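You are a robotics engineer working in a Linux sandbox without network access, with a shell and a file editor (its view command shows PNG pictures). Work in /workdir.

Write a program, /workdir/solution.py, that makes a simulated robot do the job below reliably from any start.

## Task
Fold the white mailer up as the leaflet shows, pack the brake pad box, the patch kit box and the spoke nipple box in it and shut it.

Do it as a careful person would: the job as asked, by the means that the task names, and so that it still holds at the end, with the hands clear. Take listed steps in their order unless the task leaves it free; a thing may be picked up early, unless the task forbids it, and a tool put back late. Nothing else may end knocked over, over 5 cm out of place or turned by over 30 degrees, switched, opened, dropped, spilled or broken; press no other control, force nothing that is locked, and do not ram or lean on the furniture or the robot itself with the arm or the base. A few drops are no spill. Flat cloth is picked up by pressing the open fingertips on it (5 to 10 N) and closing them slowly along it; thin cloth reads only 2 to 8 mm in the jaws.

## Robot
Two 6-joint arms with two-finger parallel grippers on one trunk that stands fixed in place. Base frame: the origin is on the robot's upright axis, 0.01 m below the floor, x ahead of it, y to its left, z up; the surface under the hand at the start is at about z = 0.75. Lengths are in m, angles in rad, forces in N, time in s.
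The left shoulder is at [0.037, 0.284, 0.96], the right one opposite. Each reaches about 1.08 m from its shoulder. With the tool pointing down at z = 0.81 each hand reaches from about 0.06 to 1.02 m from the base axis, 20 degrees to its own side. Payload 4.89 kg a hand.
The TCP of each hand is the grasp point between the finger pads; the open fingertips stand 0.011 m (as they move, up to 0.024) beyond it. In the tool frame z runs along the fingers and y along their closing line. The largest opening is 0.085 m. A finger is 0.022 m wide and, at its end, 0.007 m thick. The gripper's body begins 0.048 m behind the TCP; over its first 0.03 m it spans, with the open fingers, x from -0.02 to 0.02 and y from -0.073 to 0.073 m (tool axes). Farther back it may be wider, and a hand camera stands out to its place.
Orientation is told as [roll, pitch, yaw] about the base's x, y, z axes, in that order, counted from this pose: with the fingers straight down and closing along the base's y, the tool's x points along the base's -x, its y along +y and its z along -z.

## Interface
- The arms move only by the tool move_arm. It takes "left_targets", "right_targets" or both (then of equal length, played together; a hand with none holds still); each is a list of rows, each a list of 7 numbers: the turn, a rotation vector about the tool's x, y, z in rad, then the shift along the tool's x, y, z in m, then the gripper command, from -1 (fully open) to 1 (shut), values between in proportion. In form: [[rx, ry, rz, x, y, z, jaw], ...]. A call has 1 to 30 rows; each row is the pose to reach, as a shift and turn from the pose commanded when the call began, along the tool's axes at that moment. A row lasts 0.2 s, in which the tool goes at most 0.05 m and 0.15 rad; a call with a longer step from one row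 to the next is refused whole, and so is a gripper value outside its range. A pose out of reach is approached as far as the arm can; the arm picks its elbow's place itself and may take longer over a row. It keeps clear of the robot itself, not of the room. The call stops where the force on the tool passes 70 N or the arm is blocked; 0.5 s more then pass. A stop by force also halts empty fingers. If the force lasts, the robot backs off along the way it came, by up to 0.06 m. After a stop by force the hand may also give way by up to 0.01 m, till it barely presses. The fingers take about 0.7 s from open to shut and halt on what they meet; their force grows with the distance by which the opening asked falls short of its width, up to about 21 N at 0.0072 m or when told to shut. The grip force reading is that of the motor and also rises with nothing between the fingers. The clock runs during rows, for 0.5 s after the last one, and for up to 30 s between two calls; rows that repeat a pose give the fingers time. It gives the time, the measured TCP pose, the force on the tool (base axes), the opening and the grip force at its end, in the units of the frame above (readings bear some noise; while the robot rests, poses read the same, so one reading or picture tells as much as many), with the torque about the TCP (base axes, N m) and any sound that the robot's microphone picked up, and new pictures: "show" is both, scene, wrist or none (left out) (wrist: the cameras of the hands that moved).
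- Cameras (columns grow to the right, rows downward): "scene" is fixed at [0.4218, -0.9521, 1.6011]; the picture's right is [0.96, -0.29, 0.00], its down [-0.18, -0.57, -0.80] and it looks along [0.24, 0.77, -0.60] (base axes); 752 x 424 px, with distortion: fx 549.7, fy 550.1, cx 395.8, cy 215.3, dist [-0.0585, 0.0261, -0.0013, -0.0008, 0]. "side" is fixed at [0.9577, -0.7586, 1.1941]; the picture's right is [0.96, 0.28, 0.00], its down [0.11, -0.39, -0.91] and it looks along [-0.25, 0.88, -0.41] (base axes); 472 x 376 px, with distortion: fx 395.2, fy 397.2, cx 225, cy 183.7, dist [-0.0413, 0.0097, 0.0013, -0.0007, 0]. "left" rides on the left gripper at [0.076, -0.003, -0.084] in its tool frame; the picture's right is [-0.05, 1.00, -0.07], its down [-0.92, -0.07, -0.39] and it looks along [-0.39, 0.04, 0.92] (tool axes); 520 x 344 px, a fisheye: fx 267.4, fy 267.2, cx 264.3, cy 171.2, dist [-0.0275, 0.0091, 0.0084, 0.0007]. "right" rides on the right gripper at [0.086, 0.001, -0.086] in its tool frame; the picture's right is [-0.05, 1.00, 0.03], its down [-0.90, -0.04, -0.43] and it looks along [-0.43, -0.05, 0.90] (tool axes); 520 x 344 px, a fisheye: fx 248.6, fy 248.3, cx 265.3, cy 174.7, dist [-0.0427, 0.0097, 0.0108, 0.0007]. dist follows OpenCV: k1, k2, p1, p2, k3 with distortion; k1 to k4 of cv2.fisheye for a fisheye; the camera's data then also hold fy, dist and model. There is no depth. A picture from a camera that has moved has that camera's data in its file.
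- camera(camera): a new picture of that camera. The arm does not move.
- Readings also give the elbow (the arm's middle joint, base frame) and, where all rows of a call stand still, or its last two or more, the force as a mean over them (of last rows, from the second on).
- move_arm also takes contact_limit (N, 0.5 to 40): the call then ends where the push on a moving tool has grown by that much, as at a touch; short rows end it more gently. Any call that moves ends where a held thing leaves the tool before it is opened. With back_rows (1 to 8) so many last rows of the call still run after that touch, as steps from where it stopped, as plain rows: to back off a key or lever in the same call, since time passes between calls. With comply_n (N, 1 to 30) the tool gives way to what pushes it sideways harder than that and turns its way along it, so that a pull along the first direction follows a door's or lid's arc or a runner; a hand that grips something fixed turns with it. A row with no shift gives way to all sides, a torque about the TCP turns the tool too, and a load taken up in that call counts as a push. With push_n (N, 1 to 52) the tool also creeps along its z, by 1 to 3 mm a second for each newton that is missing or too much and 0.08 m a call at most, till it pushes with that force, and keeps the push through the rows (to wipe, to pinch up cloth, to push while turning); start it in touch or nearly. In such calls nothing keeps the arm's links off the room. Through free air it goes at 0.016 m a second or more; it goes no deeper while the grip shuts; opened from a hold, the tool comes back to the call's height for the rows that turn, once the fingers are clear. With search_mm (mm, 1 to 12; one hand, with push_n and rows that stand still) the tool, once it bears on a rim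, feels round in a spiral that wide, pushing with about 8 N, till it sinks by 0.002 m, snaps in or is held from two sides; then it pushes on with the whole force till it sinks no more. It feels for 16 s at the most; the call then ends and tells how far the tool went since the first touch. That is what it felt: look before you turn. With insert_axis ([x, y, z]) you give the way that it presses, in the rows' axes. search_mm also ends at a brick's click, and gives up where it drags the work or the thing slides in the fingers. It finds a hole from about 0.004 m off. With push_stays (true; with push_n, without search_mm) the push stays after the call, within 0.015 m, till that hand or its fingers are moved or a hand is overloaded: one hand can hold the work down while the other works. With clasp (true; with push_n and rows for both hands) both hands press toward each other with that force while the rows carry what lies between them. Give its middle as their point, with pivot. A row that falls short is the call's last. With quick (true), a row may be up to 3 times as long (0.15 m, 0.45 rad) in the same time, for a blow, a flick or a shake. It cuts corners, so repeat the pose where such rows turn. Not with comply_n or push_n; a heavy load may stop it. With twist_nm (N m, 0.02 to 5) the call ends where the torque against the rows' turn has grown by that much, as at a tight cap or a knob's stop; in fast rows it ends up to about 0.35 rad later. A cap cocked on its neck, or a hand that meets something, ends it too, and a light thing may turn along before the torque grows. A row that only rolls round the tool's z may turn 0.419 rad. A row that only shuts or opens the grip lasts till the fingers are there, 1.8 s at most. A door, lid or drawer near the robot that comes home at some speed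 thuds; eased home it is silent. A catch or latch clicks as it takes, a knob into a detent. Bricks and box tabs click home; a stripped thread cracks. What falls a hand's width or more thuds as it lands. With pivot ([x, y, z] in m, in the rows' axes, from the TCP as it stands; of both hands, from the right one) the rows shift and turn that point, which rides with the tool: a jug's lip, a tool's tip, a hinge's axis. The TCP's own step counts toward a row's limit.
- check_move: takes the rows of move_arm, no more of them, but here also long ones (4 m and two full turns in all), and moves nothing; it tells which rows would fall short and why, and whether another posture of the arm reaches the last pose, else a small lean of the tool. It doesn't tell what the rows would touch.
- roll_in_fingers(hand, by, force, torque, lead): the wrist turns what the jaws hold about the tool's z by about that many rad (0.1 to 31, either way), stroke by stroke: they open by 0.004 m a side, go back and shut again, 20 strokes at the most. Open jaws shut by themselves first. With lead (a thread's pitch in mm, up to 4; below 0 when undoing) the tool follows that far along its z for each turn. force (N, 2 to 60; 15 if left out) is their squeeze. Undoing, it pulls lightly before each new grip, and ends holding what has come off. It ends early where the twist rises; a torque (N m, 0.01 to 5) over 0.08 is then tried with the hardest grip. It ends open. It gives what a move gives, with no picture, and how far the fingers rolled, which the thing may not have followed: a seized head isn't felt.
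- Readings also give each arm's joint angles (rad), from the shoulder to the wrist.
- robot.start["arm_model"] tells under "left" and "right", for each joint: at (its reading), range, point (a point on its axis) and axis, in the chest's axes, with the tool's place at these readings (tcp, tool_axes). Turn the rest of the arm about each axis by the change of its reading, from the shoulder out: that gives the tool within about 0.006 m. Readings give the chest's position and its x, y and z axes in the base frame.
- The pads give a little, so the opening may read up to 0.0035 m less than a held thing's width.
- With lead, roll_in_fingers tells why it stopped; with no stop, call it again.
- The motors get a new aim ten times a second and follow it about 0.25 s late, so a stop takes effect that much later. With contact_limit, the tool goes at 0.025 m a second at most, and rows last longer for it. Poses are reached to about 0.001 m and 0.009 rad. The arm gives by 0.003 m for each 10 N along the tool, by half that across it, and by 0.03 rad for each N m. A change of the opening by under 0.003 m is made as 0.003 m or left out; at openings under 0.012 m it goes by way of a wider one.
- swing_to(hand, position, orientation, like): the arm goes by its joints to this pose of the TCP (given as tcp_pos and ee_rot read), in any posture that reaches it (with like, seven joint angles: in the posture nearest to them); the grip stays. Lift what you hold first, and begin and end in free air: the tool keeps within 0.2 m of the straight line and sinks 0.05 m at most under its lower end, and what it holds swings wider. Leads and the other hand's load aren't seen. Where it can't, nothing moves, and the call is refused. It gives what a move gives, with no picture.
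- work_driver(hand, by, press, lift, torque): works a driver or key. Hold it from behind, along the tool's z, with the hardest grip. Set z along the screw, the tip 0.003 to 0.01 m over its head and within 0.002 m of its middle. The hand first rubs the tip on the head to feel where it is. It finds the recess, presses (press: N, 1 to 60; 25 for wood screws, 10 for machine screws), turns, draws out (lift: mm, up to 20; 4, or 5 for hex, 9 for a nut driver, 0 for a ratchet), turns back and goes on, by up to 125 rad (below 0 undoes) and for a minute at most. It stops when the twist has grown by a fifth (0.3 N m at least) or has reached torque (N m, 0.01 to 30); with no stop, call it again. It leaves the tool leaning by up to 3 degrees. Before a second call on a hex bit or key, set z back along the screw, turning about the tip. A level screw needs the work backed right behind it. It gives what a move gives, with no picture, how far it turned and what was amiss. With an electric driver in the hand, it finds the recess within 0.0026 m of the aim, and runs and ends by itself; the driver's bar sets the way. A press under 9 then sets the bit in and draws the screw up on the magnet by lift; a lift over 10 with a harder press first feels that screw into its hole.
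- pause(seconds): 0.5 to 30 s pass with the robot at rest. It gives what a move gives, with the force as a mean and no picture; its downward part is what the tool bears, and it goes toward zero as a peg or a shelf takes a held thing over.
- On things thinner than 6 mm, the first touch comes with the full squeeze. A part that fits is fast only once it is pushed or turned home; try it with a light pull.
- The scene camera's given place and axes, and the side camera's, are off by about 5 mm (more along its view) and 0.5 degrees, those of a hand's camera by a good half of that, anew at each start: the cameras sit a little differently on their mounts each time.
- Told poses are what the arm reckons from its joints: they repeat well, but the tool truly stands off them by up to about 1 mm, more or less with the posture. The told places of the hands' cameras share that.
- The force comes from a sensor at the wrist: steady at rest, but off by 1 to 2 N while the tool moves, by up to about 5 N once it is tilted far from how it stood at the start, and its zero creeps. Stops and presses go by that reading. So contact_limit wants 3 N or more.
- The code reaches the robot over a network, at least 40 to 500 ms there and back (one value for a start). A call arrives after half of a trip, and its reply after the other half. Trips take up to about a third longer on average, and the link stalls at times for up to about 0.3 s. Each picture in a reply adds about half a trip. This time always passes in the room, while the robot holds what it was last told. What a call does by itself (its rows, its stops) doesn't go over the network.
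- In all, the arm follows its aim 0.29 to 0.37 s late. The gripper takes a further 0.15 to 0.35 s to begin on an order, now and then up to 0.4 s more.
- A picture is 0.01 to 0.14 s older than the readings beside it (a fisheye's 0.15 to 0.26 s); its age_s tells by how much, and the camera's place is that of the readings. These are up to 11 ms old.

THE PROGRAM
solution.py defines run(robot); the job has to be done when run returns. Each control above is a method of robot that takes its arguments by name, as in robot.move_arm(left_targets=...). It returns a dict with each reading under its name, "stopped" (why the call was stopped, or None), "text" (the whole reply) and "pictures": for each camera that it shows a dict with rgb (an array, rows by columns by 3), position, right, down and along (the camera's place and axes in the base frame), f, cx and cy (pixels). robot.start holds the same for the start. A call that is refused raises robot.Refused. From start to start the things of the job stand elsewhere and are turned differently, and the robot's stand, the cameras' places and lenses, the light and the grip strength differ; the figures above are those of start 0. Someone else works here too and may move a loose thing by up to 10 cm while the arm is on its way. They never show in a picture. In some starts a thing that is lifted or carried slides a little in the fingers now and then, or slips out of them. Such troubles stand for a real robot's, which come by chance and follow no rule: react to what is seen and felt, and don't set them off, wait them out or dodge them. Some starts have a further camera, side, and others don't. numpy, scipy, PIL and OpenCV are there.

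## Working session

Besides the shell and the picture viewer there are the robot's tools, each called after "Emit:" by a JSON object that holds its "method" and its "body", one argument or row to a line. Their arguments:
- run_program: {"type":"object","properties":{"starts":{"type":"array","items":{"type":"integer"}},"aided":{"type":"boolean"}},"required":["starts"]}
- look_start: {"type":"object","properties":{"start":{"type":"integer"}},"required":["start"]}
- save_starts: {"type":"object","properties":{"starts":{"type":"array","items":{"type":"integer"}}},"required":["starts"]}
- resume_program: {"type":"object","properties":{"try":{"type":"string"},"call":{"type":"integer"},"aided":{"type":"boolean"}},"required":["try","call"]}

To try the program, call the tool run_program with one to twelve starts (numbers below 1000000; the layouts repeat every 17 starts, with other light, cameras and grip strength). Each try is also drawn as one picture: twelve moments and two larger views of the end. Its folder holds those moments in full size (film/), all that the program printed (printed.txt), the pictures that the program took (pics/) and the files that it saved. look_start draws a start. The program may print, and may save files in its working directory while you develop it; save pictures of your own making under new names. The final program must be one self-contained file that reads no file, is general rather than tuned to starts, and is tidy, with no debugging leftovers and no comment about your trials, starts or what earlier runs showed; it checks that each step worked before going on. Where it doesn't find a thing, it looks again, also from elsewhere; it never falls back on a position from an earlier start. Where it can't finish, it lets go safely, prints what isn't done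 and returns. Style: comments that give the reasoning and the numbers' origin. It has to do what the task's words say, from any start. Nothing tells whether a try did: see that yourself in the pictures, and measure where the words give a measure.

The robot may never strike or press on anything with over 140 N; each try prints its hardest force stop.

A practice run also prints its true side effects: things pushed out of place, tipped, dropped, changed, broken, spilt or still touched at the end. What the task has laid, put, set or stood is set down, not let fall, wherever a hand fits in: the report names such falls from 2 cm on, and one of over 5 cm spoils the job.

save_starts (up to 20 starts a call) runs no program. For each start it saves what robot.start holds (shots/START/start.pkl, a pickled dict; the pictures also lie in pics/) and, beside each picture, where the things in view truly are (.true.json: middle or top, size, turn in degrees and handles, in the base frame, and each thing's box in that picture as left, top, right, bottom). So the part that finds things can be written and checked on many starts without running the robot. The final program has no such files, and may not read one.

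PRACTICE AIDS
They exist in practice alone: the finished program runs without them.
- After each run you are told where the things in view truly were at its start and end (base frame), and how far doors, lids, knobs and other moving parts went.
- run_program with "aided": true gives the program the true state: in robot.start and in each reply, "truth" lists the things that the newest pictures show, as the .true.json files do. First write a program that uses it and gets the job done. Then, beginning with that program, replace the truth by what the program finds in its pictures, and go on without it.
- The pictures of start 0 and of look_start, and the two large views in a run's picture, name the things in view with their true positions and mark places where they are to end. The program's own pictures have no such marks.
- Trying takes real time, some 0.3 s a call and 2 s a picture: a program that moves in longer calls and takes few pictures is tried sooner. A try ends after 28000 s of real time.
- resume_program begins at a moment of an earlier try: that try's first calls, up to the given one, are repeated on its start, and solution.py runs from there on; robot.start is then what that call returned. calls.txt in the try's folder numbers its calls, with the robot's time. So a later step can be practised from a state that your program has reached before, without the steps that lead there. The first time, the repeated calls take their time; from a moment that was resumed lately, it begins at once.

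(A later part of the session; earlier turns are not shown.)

```bash
cd /workdir && sed -n 1,420p src/d_job.py
```

```text
# ---------------------------------------------------------------- the job

def insist(what, act, done, tries=4):
    """Acts until the check is met. act is told which try it is, counted from 0."""
    for attempt in range(tries):
        if done():
            return
        act(attempt)
    if not done():
        raise GiveUp(what + " didn't work")


class Bench:
    """What is known of the things on the table, and the moves that all steps share."""

    def __init__(self, robot):
        self.robot, self.arms = robot, Arms(robot)
        self.mounts = {s: np.zeros(6) for s in SIDE}
        self.whites = {}
        # The middle of the region in which the flat blank is looked for.
        self.mailer = {**dict.fromkeys(PANELS, 0.0), "x": 550, "y": 0, "z": 742, "yaw": 0}
        self.cartons = dict.fromkeys(CARTONS)

    def view(self, side):
        picture = self.robot.camera(camera=SIDE[side])["pictures"][SIDE[side]]
        return View(picture, side, self.mounts[side], self.arms.blocks(side))

    def adopt(self, state):
        self.mailer = state
        # The soft pads first bear on a surface 0.8 mm below where the pictures put it.
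        self.arms.origin = vec(state["x"], state["y"], state["z"] - 0.8)
        self.arms.frame = about(UP, state["yaw"])

    def on(self, panel, point, angle=None):
        """Where a point of the flat blank is now, or would be with its panel at this angle."""
        state = {**self.mailer, "x": 0, "y": 0, "z": 0, "yaw": 0}
        if angle is not None:
            state[panel] = angle
        _, axes, origin = mailer_parts(state)[panel]
        return origin + axes @ point

    def aloft(self, point, axes):
        """A pose for looking. It goes by the robot's axes, however the mailer is turned."""
        return self.arms.frame.T @ point, self.arms.frame.T @ axes, 85

    def park(self, s, *way):
        """Out of the other hand's way, with the whole mailer in view."""
        self.arms.go(s, [*way, self.aloft(vec(-40, s * 200, 190), tool(s, out=25, spin=60))], within=40)

    def look(self, s, expected=None):
        """Measures the mailer from the hand's parking place.

        expected: {panel: (least, likely, greatest angle)} for the folds just worked.
        """
        expected = expected or {}
        state = {**self.mailer, **{name: angles[1] for name, angles in expected.items()}}
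        ranges = {name: angles[::2] for name, angles in expected.items()}
        self.park(s)
        views = [self.view(s)]
        fit = track_mailer(views, state, ranges)
        if fit is None:
            self.arms.go(s, [self.aloft(vec(-40, s * 150, 260), tool(s, out=10, spin=30))], within=40)
            fit = track_mailer(views + [self.view(s)], state, ranges)
            self.park(s)
        if fit is None:
            raise GiveUp("the mailer can't be made out")
        self.adopt(fit)

    def find_blank(self):
        """Finds the flat blank, and uses it as a chart to calibrate both hand cameras."""
        for x in (None, 400, 550):
            if x:
                self.adopt({**self.mailer, "x": 550, "y": 0, "yaw": 0})
                for s in SIDE:
                    self.mounts[s][:] = 0
                    self.arms.go(s, [(vec(x - 550, s * 170, 330), tool(s), 85)], within=40)
            views = [self.view(s) for s in SIDE]
            state = search(views, mailer_parts, self.mailer, 260, 10, span(-60, 60, 3.3))
            if self.calibrate(views, state) and self.calibrate(self.circle(), self.mailer):
                return
        raise GiveUp("the mailer can't be found")

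    def circle(self):
        """Views from ways far apart, which tell a camera's error from the blank's place."""
        views = []
        for s in SIDE:
            self.park(s)
        for s in SIDE:
            for y, spin in ((50, 110), (20, -45)):
                self.arms.go(s, [(vec(20, s * y, 140), tool(s, spin=spin), 85)], within=40)
                views.append(self.view(s))
            self.park(s)
            views.append(self.view(s))
        return views

    def calibrate(self, views, state):
        """Fits the blank and the cameras' mounts together; tells whether all views agree."""
        state = refine(views, mailer_parts, state, dict(x=20, y=20, z=15, yaw=5),
                       widths=(6, 4, 2.5, 1.5, 1, 1), calibrate=True)
        parts = mailer_parts(state)
        results = [match([view], parts) for view in views]
        if quality(views, parts) < 0.3 or any(total < 0.25 * count - 10 for total, count in results):
            return False
        self.adopt(state)
        spots = np.array(list(product(span(-40, 200, 20), span(-70, 70, 20), [3])))
        for view in views:
            cells = view.cell(view.project(spots @ self.arms.frame.T + self.arms.origin))
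            self.whites[view.hand] = np.median(view.rgb[cells], axis=0) + 1
        return True

    def local(self, carton):
        """A carton's x, y and turn in the mailer's frame; the turn between -90 and 90."""
        x, y, _ = self.arms.frame.T @ (vec(carton["x"], carton["y"], 0) - self.arms.origin)
        return x, y, (carton["yaw"] - self.mailer["yaw"] + 90) % 180 - 90

    def inside(self, carton):
        x, y, _ = self.local(carton)
        return abs(x) < 56 and abs(y) < 90

    def level(self, point):
        """The height of what a carton at this point lies on: the mailer's floor or the table."""
        inside = point is not None and self.inside(dict(x=point[0], y=point[1], yaw=0))
        return self.mailer["z"] + 3 * inside

    def spot(self, s, names, view=None):
        """Looks for cartons from where the hand is; tells whether all of them were seen."""
        view = view or self.view(s)
        for name in names:
            self.cartons[name] = find_carton(view, self.whites[s], name, self.level, self.cartons[name])
        return all(self.cartons[name] for name in names)

    def survey(self, names):
        """Looks over the table from one place after another until these cartons are found."""
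        places = list(product(((20, 290), (-20, 40), (150, 290), (-90, 290), (20, 420)), SIDE))
        while missing := [name for name in names if not self.cartons[name]]:
            if not places:
                raise GiveUp("the " + " and the ".join(missing) + " can't be found")
            (x, y), s = places.pop(0)
            pose = self.aloft(vec(x, s * y, 260), tool(s))
            if self.arms.reaches(s, [pose]):
                self.arms.go(s, [self.arms.pose(s, 70 * UP), pose], within=40)
                self.spot(s, missing)
                self.park(s, self.aloft(vec(-40, s * 200, 260), tool(s)))

    def handy(self, poses, first):
        """The side whose arm reaches all of poses(side), the first one by preference."""
        return next((s for s in (first, -first) if self.arms.reaches(s, poses(s))), first)

    def pin(self, s, pose, force):
        """Holds the mailer down with the fingertips, from a pose just over it."""
        self.arms.go(s, [(pose[0] + 60 * UP, *pose[1:])], within=5)
        self.arms.go(s, [pose], step=20, within=5)
        self.arms.press(s, force)

    def hold_front(self, s):
        """Pinches the front wall, leaning outward to leave the room over the box free."""
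        tip, axes = vec(-57, s * 22, 38), tool(s, out=35, spin=90)
        if np.linalg.norm(self.arms.tip(s) - tip) < 5:
            return
        self.arms.go(s, [backed((tip, axes, 40), 90)], within=5)
        self.arms.go(s, [(tip, axes, 40)])
        self.arms.grip(s, 0)
        # Card that is clamped between a hard pinch and the table chatters, so lift it a little.
        self.arms.move(s, [(tip + vec(0.7, 0, 1.5), axes, 0)], hold=1)

    def hold_side(self, s):
        """Two fingertips on a side wall's outer edge hold the box and leave the lid its way."""
        self.pin(s, (vec(0, s * 96, 72), tool(s, out=30, spin=90), 75), 14)

    def let_go(self, s, gap=None):
        if gap:
            self.arms.grip(s, gap)
        lifted = self.arms.pose(s, 12 * UP)
        self.arms.go(s, [lifted, backed(lifted, 45)], step=20, within=40)


class Folder(Bench):
    """Steps 2 to 5 of the leaflet: walls, ears, side walls and their rolled inner walls.

    A crease keeps a bit over half of the angle that it was bent by, so each fold that has to
    stand by itself is bent far past square.
    """

    def lift_edge(self, s, crease, out, radius, pad, push, force, shrink):
        """Raises a flat panel, under which no finger fits, by friction on its cut edge.

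        A pad pushes the edge toward the crease and follows the edge's arc up to square.
        crease: a point of it; out: from there to the edge; push: the way the pad pushes;
        pad: (touching point from the tip, tool axes, gap); shrink: what the panel bows by.
        """
        arms, (offset, axes, gap) = self.arms, pad
        start = crease + radius * out - offset - 5 * push
        # Coming from over the panel, the finger nudges aside a carton that lies in its place.
        arms.go(s, [(start - 20 * out + 70 * UP, axes, gap)], within=40)
        arms.go(s, [(start + reach * out + 10 * UP, axes, gap) for reach in (-20, -20, -5, 6, 6, 0)], step=20)
        zero = arms.force(s)
        # The fingertip has to ride on the table, or it slips over the 3 mm edge.
        if arms.feel(s, [(start - 1.5 * UP, axes, gap)], step=3, limit=3) and arms.tip(s)[2] > 8:
            return arms.go(s, [arms.pose(s, 70 * UP)], within=40)
        for _ in range(4):
            load = (arms.force(s) - zero)[2]
            if load > 1.5:
                break
            arms.move(s, [arms.pose(s, 0.35 * (load - 3) * UP)], hold=2)
        low = arms.tip(s)[2]

        def bear_on():
            for _ in range(6):
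                felt = arms.force(s) - zero
                missing = force + felt @ push + 0.4 * max(felt[2], 0)    # less the table's friction
                if missing < 1:
                    break
                arms.move(s, [arms.pose(s, min(3, 0.3 + missing / 2.5) * push)], hold=2)

        arms.move(s, [arms.pose(s, 6 * push)], step=3, hold=2)
        bear_on()
        # Leaving the table upsets the push, so it is set once more 2 mm up.
        arms.move(s, [arms.pose(s, (2 + 0.5 * max((arms.force(s) - zero)[2], 0)) * UP)], step=1, hold=2)
        if (zero - arms.force(s)) @ push > force / 4:
            bear_on()
        first = np.degrees((arms.tip(s)[2] - low) / radius)
        spoke = radius - 0.4 * force                                 # arms give 0.4 mm per N
        centre = arms.pose(s)[0] - spoke * (out * cos(first) + UP * sin(first))

        def arc(angle):
            return centre + (spoke - shrink * min(1, angle / 30)) * (out * cos(angle) + UP * sin(angle)), axes, gap

        arms.move(s, [arc(first + (90 - first) * k * k) for k in span(0.04, 1, 0.04)], hold=2)
        arms.move(s, [arc(a) for a in span(85, 50, 7)])              # ease it back
        away = 15 * (out * cos(50) + UP * sin(50))
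        arms.go(s, [arms.pose(s, away), arms.pose(s, away + 35 * UP)], step=15, within=40)

    @staticmethod
    def wing_pad(s):
        """The far pad of the open jaws, set square to the rear edge of the lid's wing."""
        axes = about(UP, s * 10) @ tool(s, near=-2.5, spin=90)
        return 42.5 * s * axes[:, 1], axes, 85

    def lift_back(self, s, attempt):
        """The back wall comes up with the lid, which is lifted by its wing."""
        self.pin(-s, (vec(-20, s * 25, 9), tool(-s, out=30, spin=90), 0), 30)
        self.lift_edge(s, vec(56.3, s * 103, 0), X, 162.5, self.wing_pad(s),
                       vec(-cos(19), -s * sin(19), 0), 6.5 + attempt, -0.5)
        self.let_go(-s)
        self.look(s, {"back": (0, 35, 50), "lid": (-10, 1, 25)})

    def lift_front(self, s, attempt):
        self.pin(-s, (vec(10, s * 30, 9), tool(-s, out=30, spin=90), 0), 30)
        self.arms.go(s, [(vec(-130, s * 70, 190), tool(s), 0)], within=40)
        self.lift_edge(s, vec(-56.3, s * 30, 0), -X, 64.7, (11 * X, tool(s), 0), X, 12 + 3 * attempt, 1.5)
        self.let_go(-s)
        self.look(s, {"front": (0, 43, 60)})

    def overbend_back(self, s):
        """Bends the back wall forward to 155 degrees, with the upright lid as a connecting rod."""
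        arms, axes = self.arms, tool(s, spin=90)

        def behind(angle):      # the far pad behind the wing's rear edge, 163 mm from the floor
            edge = vec(56.3 + 163 * cos(angle) + 1.5 * sin(angle), s * 110, 163 * sin(angle))
            return edge - vec(42.5, 0, 13.5 + 1.5 * cos(angle)), axes, 85

        def rod(wall, lid=90, gap=0):
            tip = vec(56.3 + 65.1 * cos(wall) + 70 * cos(lid), s * 110,
                      1.5 + 65.1 * sin(wall) + 70 * sin(lid))
            return tip, tool(s, near=lid - 90, spin=90), gap

        first = self.mailer["back"] + 0.6 * self.mailer["lid"] - 7
        arms.go(s, [backed(behind(first), 110), behind(first)], within=3)
        arms.move(s, [behind(a) for a in span(first, 90, 5)])
        arms.move(s, [arms.pose(s, -12 * UP), (rod(90)[0] - 8 * X, axes, 22)], step=6, hold=1)
        arms.move(s, [rod(90)], step=3, hold=3)
        arms.move(s, [rod(a) for a in (*span(95, 135, 5), *span(137, 155, 2))])
        arms.wait(12)           # the crease creeps while it is held
        # The lid was bent backward meanwhile: a nod forward leaves it leaning just off the box.
        arms.move(s, [rod(a) for a in span(150, 90, 7)] + [rod(90, 100)], hold=2)
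        arms.move(s, [rod(90, 85)] + [rod(90, 85, gap) for gap in span(0, 60, 8)], hold=2)
        arms.go(s, [arms.pose(s, 50 * UP), arms.pose(s, vec(-60, s * 50, 55))], within=40)
        self.look(s, {"back": (60, 86, 100), "lid": (-30, -7, 15)})

    def overbend_front(self, s):
        """Pushes the front wall over until its ears meet the side walls, and holds it there."""
        def behind(angle):      # the side of the shut fingers on the wall's outside, near its top
            point = self.on("front", vec(-108, s * 45, -1.5), angle) - 11 * X
            return point + (angle < 90) * 13 * vec(-cos(angle), 0, sin(angle) - 1), tool(s), 0

        first = max(self.mailer["front"] - 18, 18)
        start = (behind(first)[0] - 3 * X, tool(s), 0)
        self.arms.go(s, [backed(start, 90), start], within=3)
        self.arms.move(s, [behind(a) for a in (*span(first, 135, 7.5), *span(138, 150, 3))])
        self.arms.wait(15)
        self.arms.go(s, [behind(a) for a in span(140, 60, 10)] + [backed(behind(60), 70)], within=40)
        self.look(s, {"front": (40, 85, 100)})

    def raise_walls(self):
        def rear_poses(s):
            offset, axes, gap = self.wing_pad(s)
            return [(vec(228, s * 105, z) - offset, axes, gap) for z in (70, 0)]

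        m = self.mailer
        s = self.handy(rear_poses, LEFT if m["y"] + 175 * sin(m["yaw"]) > 0 else RIGHT)
        insist("lifting the back wall", lambda attempt: self.lift_back(s, attempt),
               lambda: self.mailer["back"] > 18)
        insist("lifting the front wall", lambda attempt: self.lift_front(s, attempt),
               lambda: self.mailer["front"] > 25)
        # The holder moves out to a side wall, for the two walls now sweep over the floor.
        self.pin(-s, (vec(0, -s * 190, 7), tool(-s, out=15, spin=90), 85), 25)
        insist("raising the back wall", lambda _: self.overbend_back(s), lambda: self.mailer["back"] > 76)
        insist("raising the front wall", lambda _: self.overbend_front(s), lambda: self.mailer["front"] > 72)
        self.let_go(-s)
        self.park(-s)

    def square_up(self):
        """Slides the mailer, clear of the cartons, to where the hands can lean out on both
        sides of it: square to the robot and 520 mm or more ahead of it. It goes back by
        140 mm at most, which is still well inside where its lid lay."""
        self.survey(list(CARTONS))
        points = np.vstack([edges_of(carton_parts(carton))[0] for carton in self.cartons.values()])
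        now = vec(self.mailer["x"], self.mailer["y"], self.mailer["yaw"])

        def cost(path):
            rooms = [(np.abs((points - vec(x, y, 0)) @ about(UP, yaw))[:, :2] - (58, 230)).max(1).min()
                     for x, y, yaw in path]
            x, y, yaw = path[-1]
            return abs(x - 520) + 0.3 * abs(y) + 4 * abs(yaw) + 2 * sum(max(20 - room, 0) for room in rooms)

        # The powers let the sideways shift and the turn come before or after the shift back.
        path = min(([now + k ** vec(1, *powers) * change for k in span(0.1, 1, 0.1)]
                    for change in product(span(0, 140, 20), span(-80, 80, 20), span(0, -now[2], 8))
                    for powers in product((0.4, 2), repeat=2)), key=cost)
        self.arms.go(LEFT, [self.arms.pose(LEFT, 80 * UP)], within=40)
        self.hold_front(RIGHT)
        hold, places = self.arms.pose(RIGHT), []
        for x, y, yaw in path:
            self.adopt({**self.mailer, "x": x, "y": y, "yaw": yaw})
            places.append(self.arms.to_base(*hold))
        self.arms.move(RIGHT, [self.arms.to_mailer(*place) for place in places], step=8, hold=1)

    def fold_ear(self, s, end, attempt):
        """Sweeps an ear inward with the side of the shut fingers, 38 mm from its crease."""
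        name = f"{SIDE[s]} {END[end]} ear"

        def behind(angle):
            tip = self.on(name, vec(74.3 if end == BACK else -91.3, s * 128, -12.5), angle) - 1.5 * UP
            # Under the lid's wing the hand leans out, and swings round to the front as it goes.
            share = np.clip((angle - 25) / 125, 0, 1)
            return tip, tool(s, 40 - 20 * share, 0, 90, 90 * share) if end == BACK else tool(s), 0

        if end == BACK:
            start = (behind(0)[0] + 25 * X, *behind(0)[1:])
            self.arms.go(s, [backed(start, 130), start], within=3)
        else:
            self.arms.go(s, [backed(behind(-20), 70), behind(-20)], within=3)
        self.arms.move(s, [behind(a) for a in span(-10, 160 + 4 * attempt, 10)], hold=10)
        self.arms.move(s, [behind(a) for a in span(150, 60, 10)])
        self.arms.go(s, [backed(behind(60), 85)], within=40)
        self.look(s, {**self.leaning(), name: (0, 87, 110)})

    def leaning(self):
        """How the back wall and the lid may stand after a push."""
        return {"back": (62, self.mailer["back"], 95), "lid": (-25, self.mailer["lid"], 20)}

    def fold_ears(self, s):
        for end in END:
            name = f"{SIDE[s]} {END[end]} ear"
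            insist("folding the " + name, lambda attempt: self.fold_ear(s, end, attempt),
                   lambda: self.mailer[name] > 74)

    def side_angles(self, s, outer, top, inner):
        return {f"{SIDE[s]} outer": outer, f"{SIDE[s]} top": top, f"{SIDE[s]} inner": inner}

    def lift_side(self, s):
        def lift(attempt):
            self.lift_edge(s, vec(0, s * 93.4, 0), s * Y, 134.4, (-11 * s * Y, tool(s, spin=90), 0),
                           -s * Y, 5 + attempt, 1.5)
            self.look(s, self.side_angles(s, (0, 36, 57), (0, 7, 30), (0, 1, 9)))

        insist(f"lifting the {SIDE[s]} wall", lift, lambda: self.mailer[f"{SIDE[s]} outer"] > 20)

    def erect_back(self, s):
        """Pushes the back wall upright by the lid's wing: a leaning wall lifts its ears, and
        the side walls can't roll over them."""
        def behind(x, z):
            return vec(x - 42.5, s * 110, z), tool(s, spin=90), 85

        def push(attempt):
            x, _, z = self.on("lid", vec(215, 0, 0))       # level with the wing's upper edge
            self.arms.go(s, [behind(x + 22, 200), behind(x + 22, min(z - 14, 140))], within=5)
            self.arms.move(s, [behind(48 - 5 * attempt, 140)], step=10, hold=5 + 20 * attempt)
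            self.arms.move(s, [behind(95, 140)], step=5)
            self.arms.go(s, [behind(95, 200)], within=40)
            self.mailer["back"] = 85
            self.look(s, self.leaning())

        insist("setting the back wall upright", push, lambda: self.mailer["back"] > 83.5)

    def roll_side(self, s):
        """Stands a side wall up and rolls its inner wall over the ears, between open jaws."""
        arms, gap = self.arms, 52

        def inner_finger_at(y, z):      # its back pushes the wall's outer face
            return vec(-3, s * (y + 7 + gap / 2), z), tool(s), gap

        def raising(angle):
            return inner_finger_at(94.9 + 138 * cos(angle), 134 * sin(angle) - 13.5)

        def tipping(angle):             # 47 mm up the inner wall; two creases share the bend
            return inner_finger_at(93.4 - 6.9 * sin(angle / 2) - 47 * sin(angle) + 1.5 * cos(angle),
                                   66.4 + 6.9 * cos(angle / 2) + 47 * cos(angle) + 1.5 * sin(angle))

        def cradling(angle):            # the outer finger just under the outer wall's top
            return vec(-3, s * (56 + 65 * cos(angle)), 65 * sin(angle) - 3), tool(s), 78

        def astride(z, gap, lean=0):    # the upper end of the outer pad lies against the wall
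            return vec(-3, s * (95 + 35 * sin(lean) - gap / 2), z), tool(s, out=-lean), gap

        outer, top, inner = (self.mailer[name] for name in self.side_angles(s, 0, 0, 0))
        if top + inner < 45:
            path = [raising(a) for a in span(outer - 6, 90, 5)] + [tipping(a) for a in span(0, 90, 7.5)]
        else:                           # bent over already, so it fits between the jaws
            path = [cradling(a) for a in span(outer - 8, 90, 5)]
```

```bash
cd /workdir && sed -n 420,790p src/d_job.py
```

```text
            path = [cradling(a) for a in span(outer - 8, 90, 5)]
        arms.go(s, [backed(path[0], 110), path[0]], within=3)
        arms.move(s, path, hold=2)
        # The jaws sink astride the wall and close on the way. They lean inward, so that the
        # inner finger lifts the wall as it comes: its tabs would jam on the floor otherwise.
        sinking = [astride(*p) for p in ((60, 52, 6), (35, 50, 7), (25, 46, 7), (18, 38, 7), (15, 32, 7))]
        if not arms.feel(s, sinking, step=4, limit=18):
            arms.move(s, [astride(19.5 - 0.14 * g, g, min(7, 0.6 * (g - 10))) for g in span(31, 10, 1.5)], hold=2)
            arms.grip(s, 0)
        rolled = arms.gap(s) < 13
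        if rolled:
            arms.grip(s, 30)
        else:                           # out the way it came, or the wall's edge catches on a pad
            arms.move(s, [pose for pose in sinking[::-1] if pose[0][2] > arms.tip(s)[2] - 6], step=4)
        arms.go(s, [arms.pose(s, 70 * UP)], within=5)
        return rolled

    def seat_side(self, s):
        """Presses on the wall's top until the tabs click into the floor's slots."""
        arms = self.arms
        arms.go(s, [(vec(-3, s * 87, 80), tool(s), 0)] * 4)
        arms.move(s, [(vec(-3, s * 87, 59), tool(s), 0)], step=2, hold=3)   # about 17 N
        arms.go(s, [arms.pose(s, 50 * UP)], within=40)

    def latched(self, s):
        outer, top, inner = (self.mailer[name] for name in self.side_angles(s, 0, 0, 0))
        return outer > 85 and top + inner > 165

    def close_side(self, s):
        def roll(_):
            self.erect_back(s)
            self.arms.heard = ""
            if self.roll_side(s):
                self.seat_side(s)
            if "click" in self.arms.heard:
                angles = self.side_angles(s, (75, 90, 93), (87, 90, 93), (87, 90, 93))
            else:
                angles = self.side_angles(s, (30, 52, 93), (0, 40, 93), (0, 55, 99))
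            self.look(s, {**angles, **self.leaning()})

        insist(f"rolling the {SIDE[s]} wall in", roll, lambda: self.latched(s))

    def fold_tray(self):
        """While one hand works on its own side, the other one holds the front wall."""
        self.raise_walls()
        self.square_up()
        for s, steps in ((LEFT, [self.fold_ears]), (RIGHT, [self.fold_ears, self.lift_side]),
                         (LEFT, [self.lift_side, self.close_side]), (RIGHT, [self.close_side])):
            self.hold_front(-s)
            self.look(s, {"front": (84, 90, 96), **self.leaning()})
            for step in steps:
                step(s)
            self.let_go(-s, 35)
            self.look(-s, {"front": (70, 88, 96), **self.leaning()})


class Packer(Bench):
    """Sets the cartons side by side on the floor, lengthwise from front to back."""

    def outline(self, parts):
        return (edges_of(parts)[0] - self.arms.origin) @ self.arms.frame

    def obstacles(self, name):
        others = [carton_parts(carton) for other, carton in self.cartons.items() if carton and other != name]
        return np.vstack([self.outline(parts) for parts in (mailer_parts(self.mailer), *others)])

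    def inspect(self, s, names):
        """Looks straight down into the tray, so that the walls hide none of the floor."""
        self.arms.go(s, [(vec(0, 0, 150), tool(s), 85)], within=40)
        view = self.view(s)
        self.adopt(track_mailer([view], self.mailer, {}) or self.mailer)
        return self.spot(s, names, view)

    def grasp_pose(self, s, name):
        """A pose astride the carton's width that is in reach and has room, or None.

        The wrist leans 8 degrees toward the camera, which later keeps it off the open lid.
        """
        carton = self.cartons[name]
        x, y, turn = self.local(carton)
        obstacles = self.obstacles(name)
        swing = (s * turn + 120) % 180 - 120        # camera to the front or to the outside
        for extra, near in product((0, -180 * np.sign(swing)), (8, 0)):
            pose = vec(x, y, 4.5), tool(s, near=near, swing=swing + extra), carton["width"] + 14
            way = [(pose[0] + height * UP, *pose[1:]) for height in span(95, 0, 20)]
            if not any(touches(step, obstacles) for step in way) and self.arms.reaches(s, way):
                return pose
        return None

    def squeeze(self, s, width):
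        """Closes on a carton with 2 to 5 N, which carries its weight of 1 N several times over.

        Jaws that are asked for 1 mm less than its width drive on hard enough to crush it.
        So they creep up on it, by way of a wider opening since they make no step under 3 mm.
        """
        for gap in span(width + 2.25, width - 3.5, 0.25):
            self.arms.move(s, [self.arms.pose(s, gap=gap + 4.5)] * 3 + [self.arms.pose(s, gap=gap)], hold=2)
            if self.arms.reading[SIDE[s] + "_grip_force"] >= 2.2:
                return True
        return False

    def pick(self, s, name):
        """Takes hold of a carton, looking again from close by since it may have been moved."""
        arms = self.arms
        for height, drift in ((95, np.inf), (28, 20), (0, 6)):
            pose = self.grasp_pose(s, name)
            if pose is None or np.linalg.norm((pose[0] - arms.tip(s))[:2]) > drift:
                return False
            if height:
                arms.go(s, [(pose[0] + height * UP, *pose[1:])], within=height / 15)
                if not self.spot(s, [name]):
                    return False
        arms.feel(s, [pose])
        return arms.tip(s)[2] < 9 and self.squeeze(s, self.cartons[name]["width"])

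    def place(self, s, name, side, room):
        """Carries the held carton in over the side wall and sets it down by touch.

        side: LEFT, RIGHT or 0 for the middle; room: how far from the middle its inner edge
        is to lie. The hand is too wide to stand near a wall, so there it leans 20 degrees
        toward the middle and sets the carton on that edge.
        """
        arms, width = self.arms, self.cartons[name]["width"]
        tip, axes, gap = arms.pose(s)
        square = tool(s, near=np.degrees(np.arccos(min(1, -axes[2, 2]))))
        path = [(tip + 30 * UP, axes, gap)]
        if tip[0] > 0:                              # round the lid's wing
            path += [(vec(tip[0], s * max(s * tip[1], 255), 35), axes, gap),
                     (vec(0, s * 255, 35), square, gap)]
        lean = about(X, 20 * side)
        goal = vec(3, side * room, 3) + lean @ vec(0, side * width / 2, tip[2])
        path += [(vec(0, s * 160, 90), square, gap), (vec(3, 0, 90), square, gap)]
        if arms.move(s, path, step=25, hold=1, laden=True):
            arms.feel(s, [arms.pose(s, (tip - arms.tip(s)) * UP)])
            return
        arms.anchor(s)
        arms.move(s, [(goal + 80 * UP, lean @ square, gap)])
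        arms.feel(s, [(goal - 1.5 * UP, lean @ square, gap)], limit=3.5)
        if arms.tip(s)[2] > goal[2] + 22:           # caught on a wall: back to the table for a new hold
            arms.move(s, [(goal + 80 * UP, lean @ square, gap)] + path[::-1], step=25)
            arms.feel(s, [(tip, axes, gap)])

    def release(self, s):
        """Opens the jaws just enough to come free, and rises."""
        arms = self.arms
        arms.grip(s, min(arms.pose(s)[2] + 7, 85))
        rise = max(98 - arms.pose(s)[0][2], 0) * UP
        arms.go(s, [arms.pose(s, 0.2 * rise), arms.pose(s, rise)], step=15, within=40)

    def shove(self, s, name, goal):
        """Slides a carton to an x and y, with the shut fingers pressing lightly on its top."""
        arms, carton, axes = self.arms, self.cartons[name], tool(s, near=8)
        x, y, _ = self.local(carton)
        top = vec(x, y - 6 * np.sign(y), carton["z"] + carton["height"] - self.mailer["z"])
        arms.go(s, [(top + 110 * UP, axes, 0)] * 4 + [(top + 8 * UP, axes, 0)])
        arms.feel(s, [(top - 5 * UP, axes, 0)], step=1, limit=3.5)
        arms.move(s, [arms.pose(s, vec(goal[0] - x, goal[1] - y, 0))], step=3, hold=1)
        arms.go(s, [arms.pose(s, 90 * UP), arms.pose(s, 110 * UP, 85)], within=40)

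    def clearing(self, s, name):
        """A place near a carton that leaves the fingers more room."""
        place, obstacles = vec(*self.local(self.cartons[name])[:2]), self.obstacles(name)[:, :2]
        return max((place + 40 * vec(cos(angle), sin(angle)) for angle in range(0, 360, 20)),
                   key=lambda p: min(np.linalg.norm(obstacles - p, axis=1).min(), 90)
                   - 0.2 * np.linalg.norm(p - (0, s * 250)))

    def fetch(self, name, side, room):
        """Brings one carton into the tray, whatever happens to it on the way."""
        s = None
        for _ in range(9):
            self.survey([name])
            carton = self.cartons[name]
            nearer = LEFT if self.local(carton)[1] > 0 else RIGHT
            if s and (s != nearer or self.inside(carton)):
                self.park(s)
            if self.inside(carton):
                return
            s = nearer
            if self.grasp_pose(s, name) is None:
                self.shove(s, name, self.clearing(s, name))
            else:
                if self.pick(s, name):
                    self.place(s, name, side, room)
                self.release(s)
            over_tray = np.abs(self.arms.tip(s)[:2]).max() < 90
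            if not (self.inspect if over_tray else self.spot)(s, [name]):
                self.park(s)
        raise GiveUp(f"packing the {name} didn't work")

    def in_the_way(self, carton, side, room):
        """Whether a carton lies where the flap, a wing or the last carton has to come down."""
        x, y, _ = self.outline(carton_parts(carton)).T
        return x.min() < -49 or np.abs(y).max() > 79.5 or (side and (side * y).min() < room - 4)

    def pack(self):
        # The outer two leave room for the last carton and a finger on either side of it.
        room = list(self.cartons.values())[-1]["width"] / 2 + 11.5
        for name, side in zip(CARTONS, (LEFT, RIGHT, 0)):
            self.fetch(name, side, room)
            s = side or RIGHT
            for _ in range(2):
                carton = self.cartons[name]
                if carton and self.in_the_way(carton, side, room):
                    self.hold_side(-s)
                    self.shove(s, name, (3, side * (room - 1 + carton["width"] / 2)))
                    self.let_go(-s)
                    self.park(-s)
                    self.inspect(s, [name])
                    self.park(s)


class Shutter(Bench):
    """Steps 6 and 7 of the leaflet: wings and flap bent, lid shut with the flap inside."""

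    @staticmethod
    def on_lid(opening, point):
        """A point given from the lid's hinge, x out of its top and z along it, with the lid
        open by this angle."""
        return vec(56.8, 0, 66.6) + about(Y, opening - 90) @ point

    def opening(self):
        return 180 - self.mailer["back"] - self.mailer["lid"]

    def flap_grip(self, s, opening, angle, gap=0):
        tip = self.on_lid(opening, vec(0, s * 25, 109.5) + about(Y, -angle) @ (15 * UP))
        return tip, about(Y, opening - 90 - angle) @ tool(s, out=30, spin=90), gap

    def bend_flap(self, s):
        """Bends the flap by 120 degrees only: its spring against the front wall is all that
        keeps the lid shut. The lid tips back meanwhile to keep the wrist off the table."""
        arms, opening = self.arms, self.opening()
        start = self.flap_grip(s, opening, self.mailer["flap"], 40)
        arms.go(s, [arms.pose(s, 90 * UP), backed(start, 75)], within=5)
        arms.go(s, [start])
        arms.grip(s, 0)
        arms.move(s, [self.flap_grip(s, opening + (128 - opening) * a / 120, a)
                      for a in span(self.mailer["flap"], 120, 7)], hold=3)
        arms.move(s, [self.flap_grip(s, 128 - 38 * k, 120 - 54 * k) for k in span(0, 1, 0.12)])
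        arms.grip(s, 30)
        arms.go(s, [backed(arms.pose(s), 65)], within=40)
        self.look(s, {"lid": (-30, -8, 10), "flap": (0, 63, 90)})

    def bend_wing(self, s, attempt):
        """Turns a wing inward by its tip, then folds it onto the lid between the jaws."""
        arms, name = self.arms, SIDE[s] + " wing"
        lid = about(Y, self.opening() - 90)
        crease = self.on_lid(self.opening(), vec(0, s * 82.1, 48))
        out, inward, axes, gap = s * Y, -lid[:, 0], lid @ tool(s, out=62, spin=90), 42

        def way(angle):
            return out * cos(angle) + inward * sin(angle)

        def pinching(angle, gap=0):
            return crease + 15 * way(angle), about(np.cross(out, inward), angle) @ axes, gap

        def pushing(angle):             # the back of the front finger on the wing's outside
            return crease + 42 * way(angle) - 1.5 * way(angle + 90) - (gap / 2 + 7) * inward + 5 * out, axes, gap

        def astride(depth, gap):        # the rear finger stays on the lid's outside
            return crease - depth * out + (gap / 2 - 3) * inward, axes, gap

        arms.go(s, [(vec(40, s * 220, 200), tool(s, out=50, spin=90), 40)], within=40)
        if self.mailer[name] < 30:
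            arms.go(s, [backed(pinching(0, 40), 75), pinching(0, 40)])
            arms.grip(s, 0)
            arms.move(s, [pinching(a) for a in span(0, 85, 7)], hold=2)
            arms.move(s, [pinching(a) for a in span(85, 48, 7)])
            arms.grip(s, 30)
            arms.go(s, [backed(pinching(48, 30), 65)], within=40)
        arms.go(s, [backed(pushing(20), 30), pushing(25)])
        arms.move(s, [pushing(a) for a in span(30, 95, 7)])
        # A last gap of 15 mm bends it by 163 degrees, from which it springs back to square.
        arms.move(s, [astride(*p) for p in ((15, 40), (28, 36), (36, 26), (38, 15 - 3.5 * attempt))],
                  step=5, hold=4)
        # The jaws open wider than the wing is long, or it wedges between them like a barb.
        arms.move(s, [astride(38, 72)], step=4, hold=1)
        arms.go(s, [backed(arms.pose(s), 90)], step=10, within=40)
        self.look(s, {"lid": (-30, self.mailer["lid"], 10), name: (0, 91, 108)})

    def pressing(self, s, opening, setback, near=-6, gap=62):
        """Open jaws with the rear fingertip on the lid, this far back from its front edge."""
        point = self.on_lid(opening, vec(1.5, s * 25, 109.5 - setback))
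        return point - gap / 2 * vec(cos(near), 0, sin(near)), tool(s, near=near, spin=90), gap

    def close_lid(self, s):
        """Forks the corner of lid and flap with open jaws. The rear finger lowers the lid, and
        the front one tucks the flap under, so that its tip clears the front wall."""
        arms, gap = self.arms, 52

        def pressing(opening, setback, near=0, gap=gap):
            return self.pressing(s, opening, setback, near, gap)

        def forking(opening, angle):    # the front finger 28 mm down the flap
            across, _, along = about(Y, -angle) @ vec(1.5, 0, 28) - 1.5 * X
            slant = np.degrees(np.arcsin(-across / gap))
            return pressing(opening, gap * cos(slant) - along, slant - opening)

        opening = self.opening()
        start = pressing(opening + 5, 13, gap=85)
        arms.go(s, [arms.pose(s, 70 * UP), backed(start, 90), start])
        arms.move(s, [pressing(a, np.interp(a, (38, 85), (26, 13)), np.interp(a, (38, 70), (-9, 0)), 85)
                      for a in span(opening, 38, 5)])
        arms.move(s, [pressing(38, 26, -9, g) for g in span(85, gap, 5)], hold=1)
        # The tip passes the wall with the lid 31 degrees open, if bent by more than 106.
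        arms.move(s, [forking(38, a) for a in span(self.mailer["flap"], 116, 4)])
        arms.move(s, [forking(a, np.interp(a, (19, 26), (108, 116))) for a in span(38, 19, 2)])
        # The rear finger stays at its spot, for a sliding one would drag the box along.
        arms.move(s, [pressing(19, 50.6, near, 59 - near / 2) for near in span(14, -6, 4)])
        self.press_lid(s, 19, 50.6, 8)

    def press_lid(self, s, opening, setback, force):
        self.arms.feel(s, [self.pressing(s, a, setback) for a in span(opening, -6, 1.5)], limit=force)
        self.arms.wait(5)
        self.arms.go(s, [self.arms.pose(s, 12 * UP)], step=2, within=40)
        self.arms.go(s, [self.arms.pose(s, 70 * UP)], step=15, within=40)

    def shut_lid(self, s, attempt):
        self.hold_side(-s)
        opening = self.opening()
        if opening > 30:
            self.close_lid(s)
        else:                           # the flap is inside already
            start = self.pressing(s, opening + 8, 12)
            self.arms.go(s, [backed(start, 70), start])
            self.press_lid(s, opening + 8, 12, 8 + 4 * attempt)
        self.let_go(-s)
        self.park(-s)
        self.look(s, {"lid": (0, 90, 93), "flap": (45, 88, 110)})

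    def shut(self):
        def flap_poses(s):
            return [backed(self.flap_grip(s, 100, 0), 75), self.flap_grip(s, 128, 120),
                    backed(self.flap_grip(s, 90, 66), 65)]

        first = self.handy(flap_poses, LEFT)
        for s in (first, -first):
            self.hold_front(-s)
            self.look(s, {"lid": (-30, self.mailer["lid"], 15)})
            insist("bending the flap", lambda _: self.bend_flap(s), lambda: self.mailer["flap"] > 45)
            insist(f"bending the {SIDE[s]} wing", lambda attempt: self.bend_wing(s, attempt),
                   lambda: self.mailer[SIDE[s] + " wing"] > 83)
            self.let_go(-s, 35)
            self.look(-s)
        s = self.handy(lambda s: [(vec(45, s * 25, 250), tool(s, spin=90), 85)], LEFT)
        insist("shutting the lid", lambda attempt: self.shut_lid(s, attempt), lambda: self.opening() < 3)


class Job(Folder, Packer, Shutter):
    def withdraw(self):
        """Lets go of everything and raises both hands."""
        for s in SIDE:
            self.arms.anchor(s)
            self.arms.grip(s, min(self.arms.gap(s) + 15, 85))
            self.arms.feel(s, [backed(self.arms.pose(s), 100)], limit=20)


def run(robot):
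    job = Job(robot)
    steps = [("finding the mailer", job.find_blank), ("folding it", job.fold_tray),
             ("packing it", job.pack), ("shutting it", job.shut)]
    for index, (_, step) in enumerate(steps):
        try:
            step()
        except (GiveUp, robot.Refused) as reason:
            print(f"Stopped, because {reason}. Not done:", ", ".join(name for name, _ in steps[index:]))
            job.withdraw()
            return
    print("The mailer is folded, packed and shut.")
```

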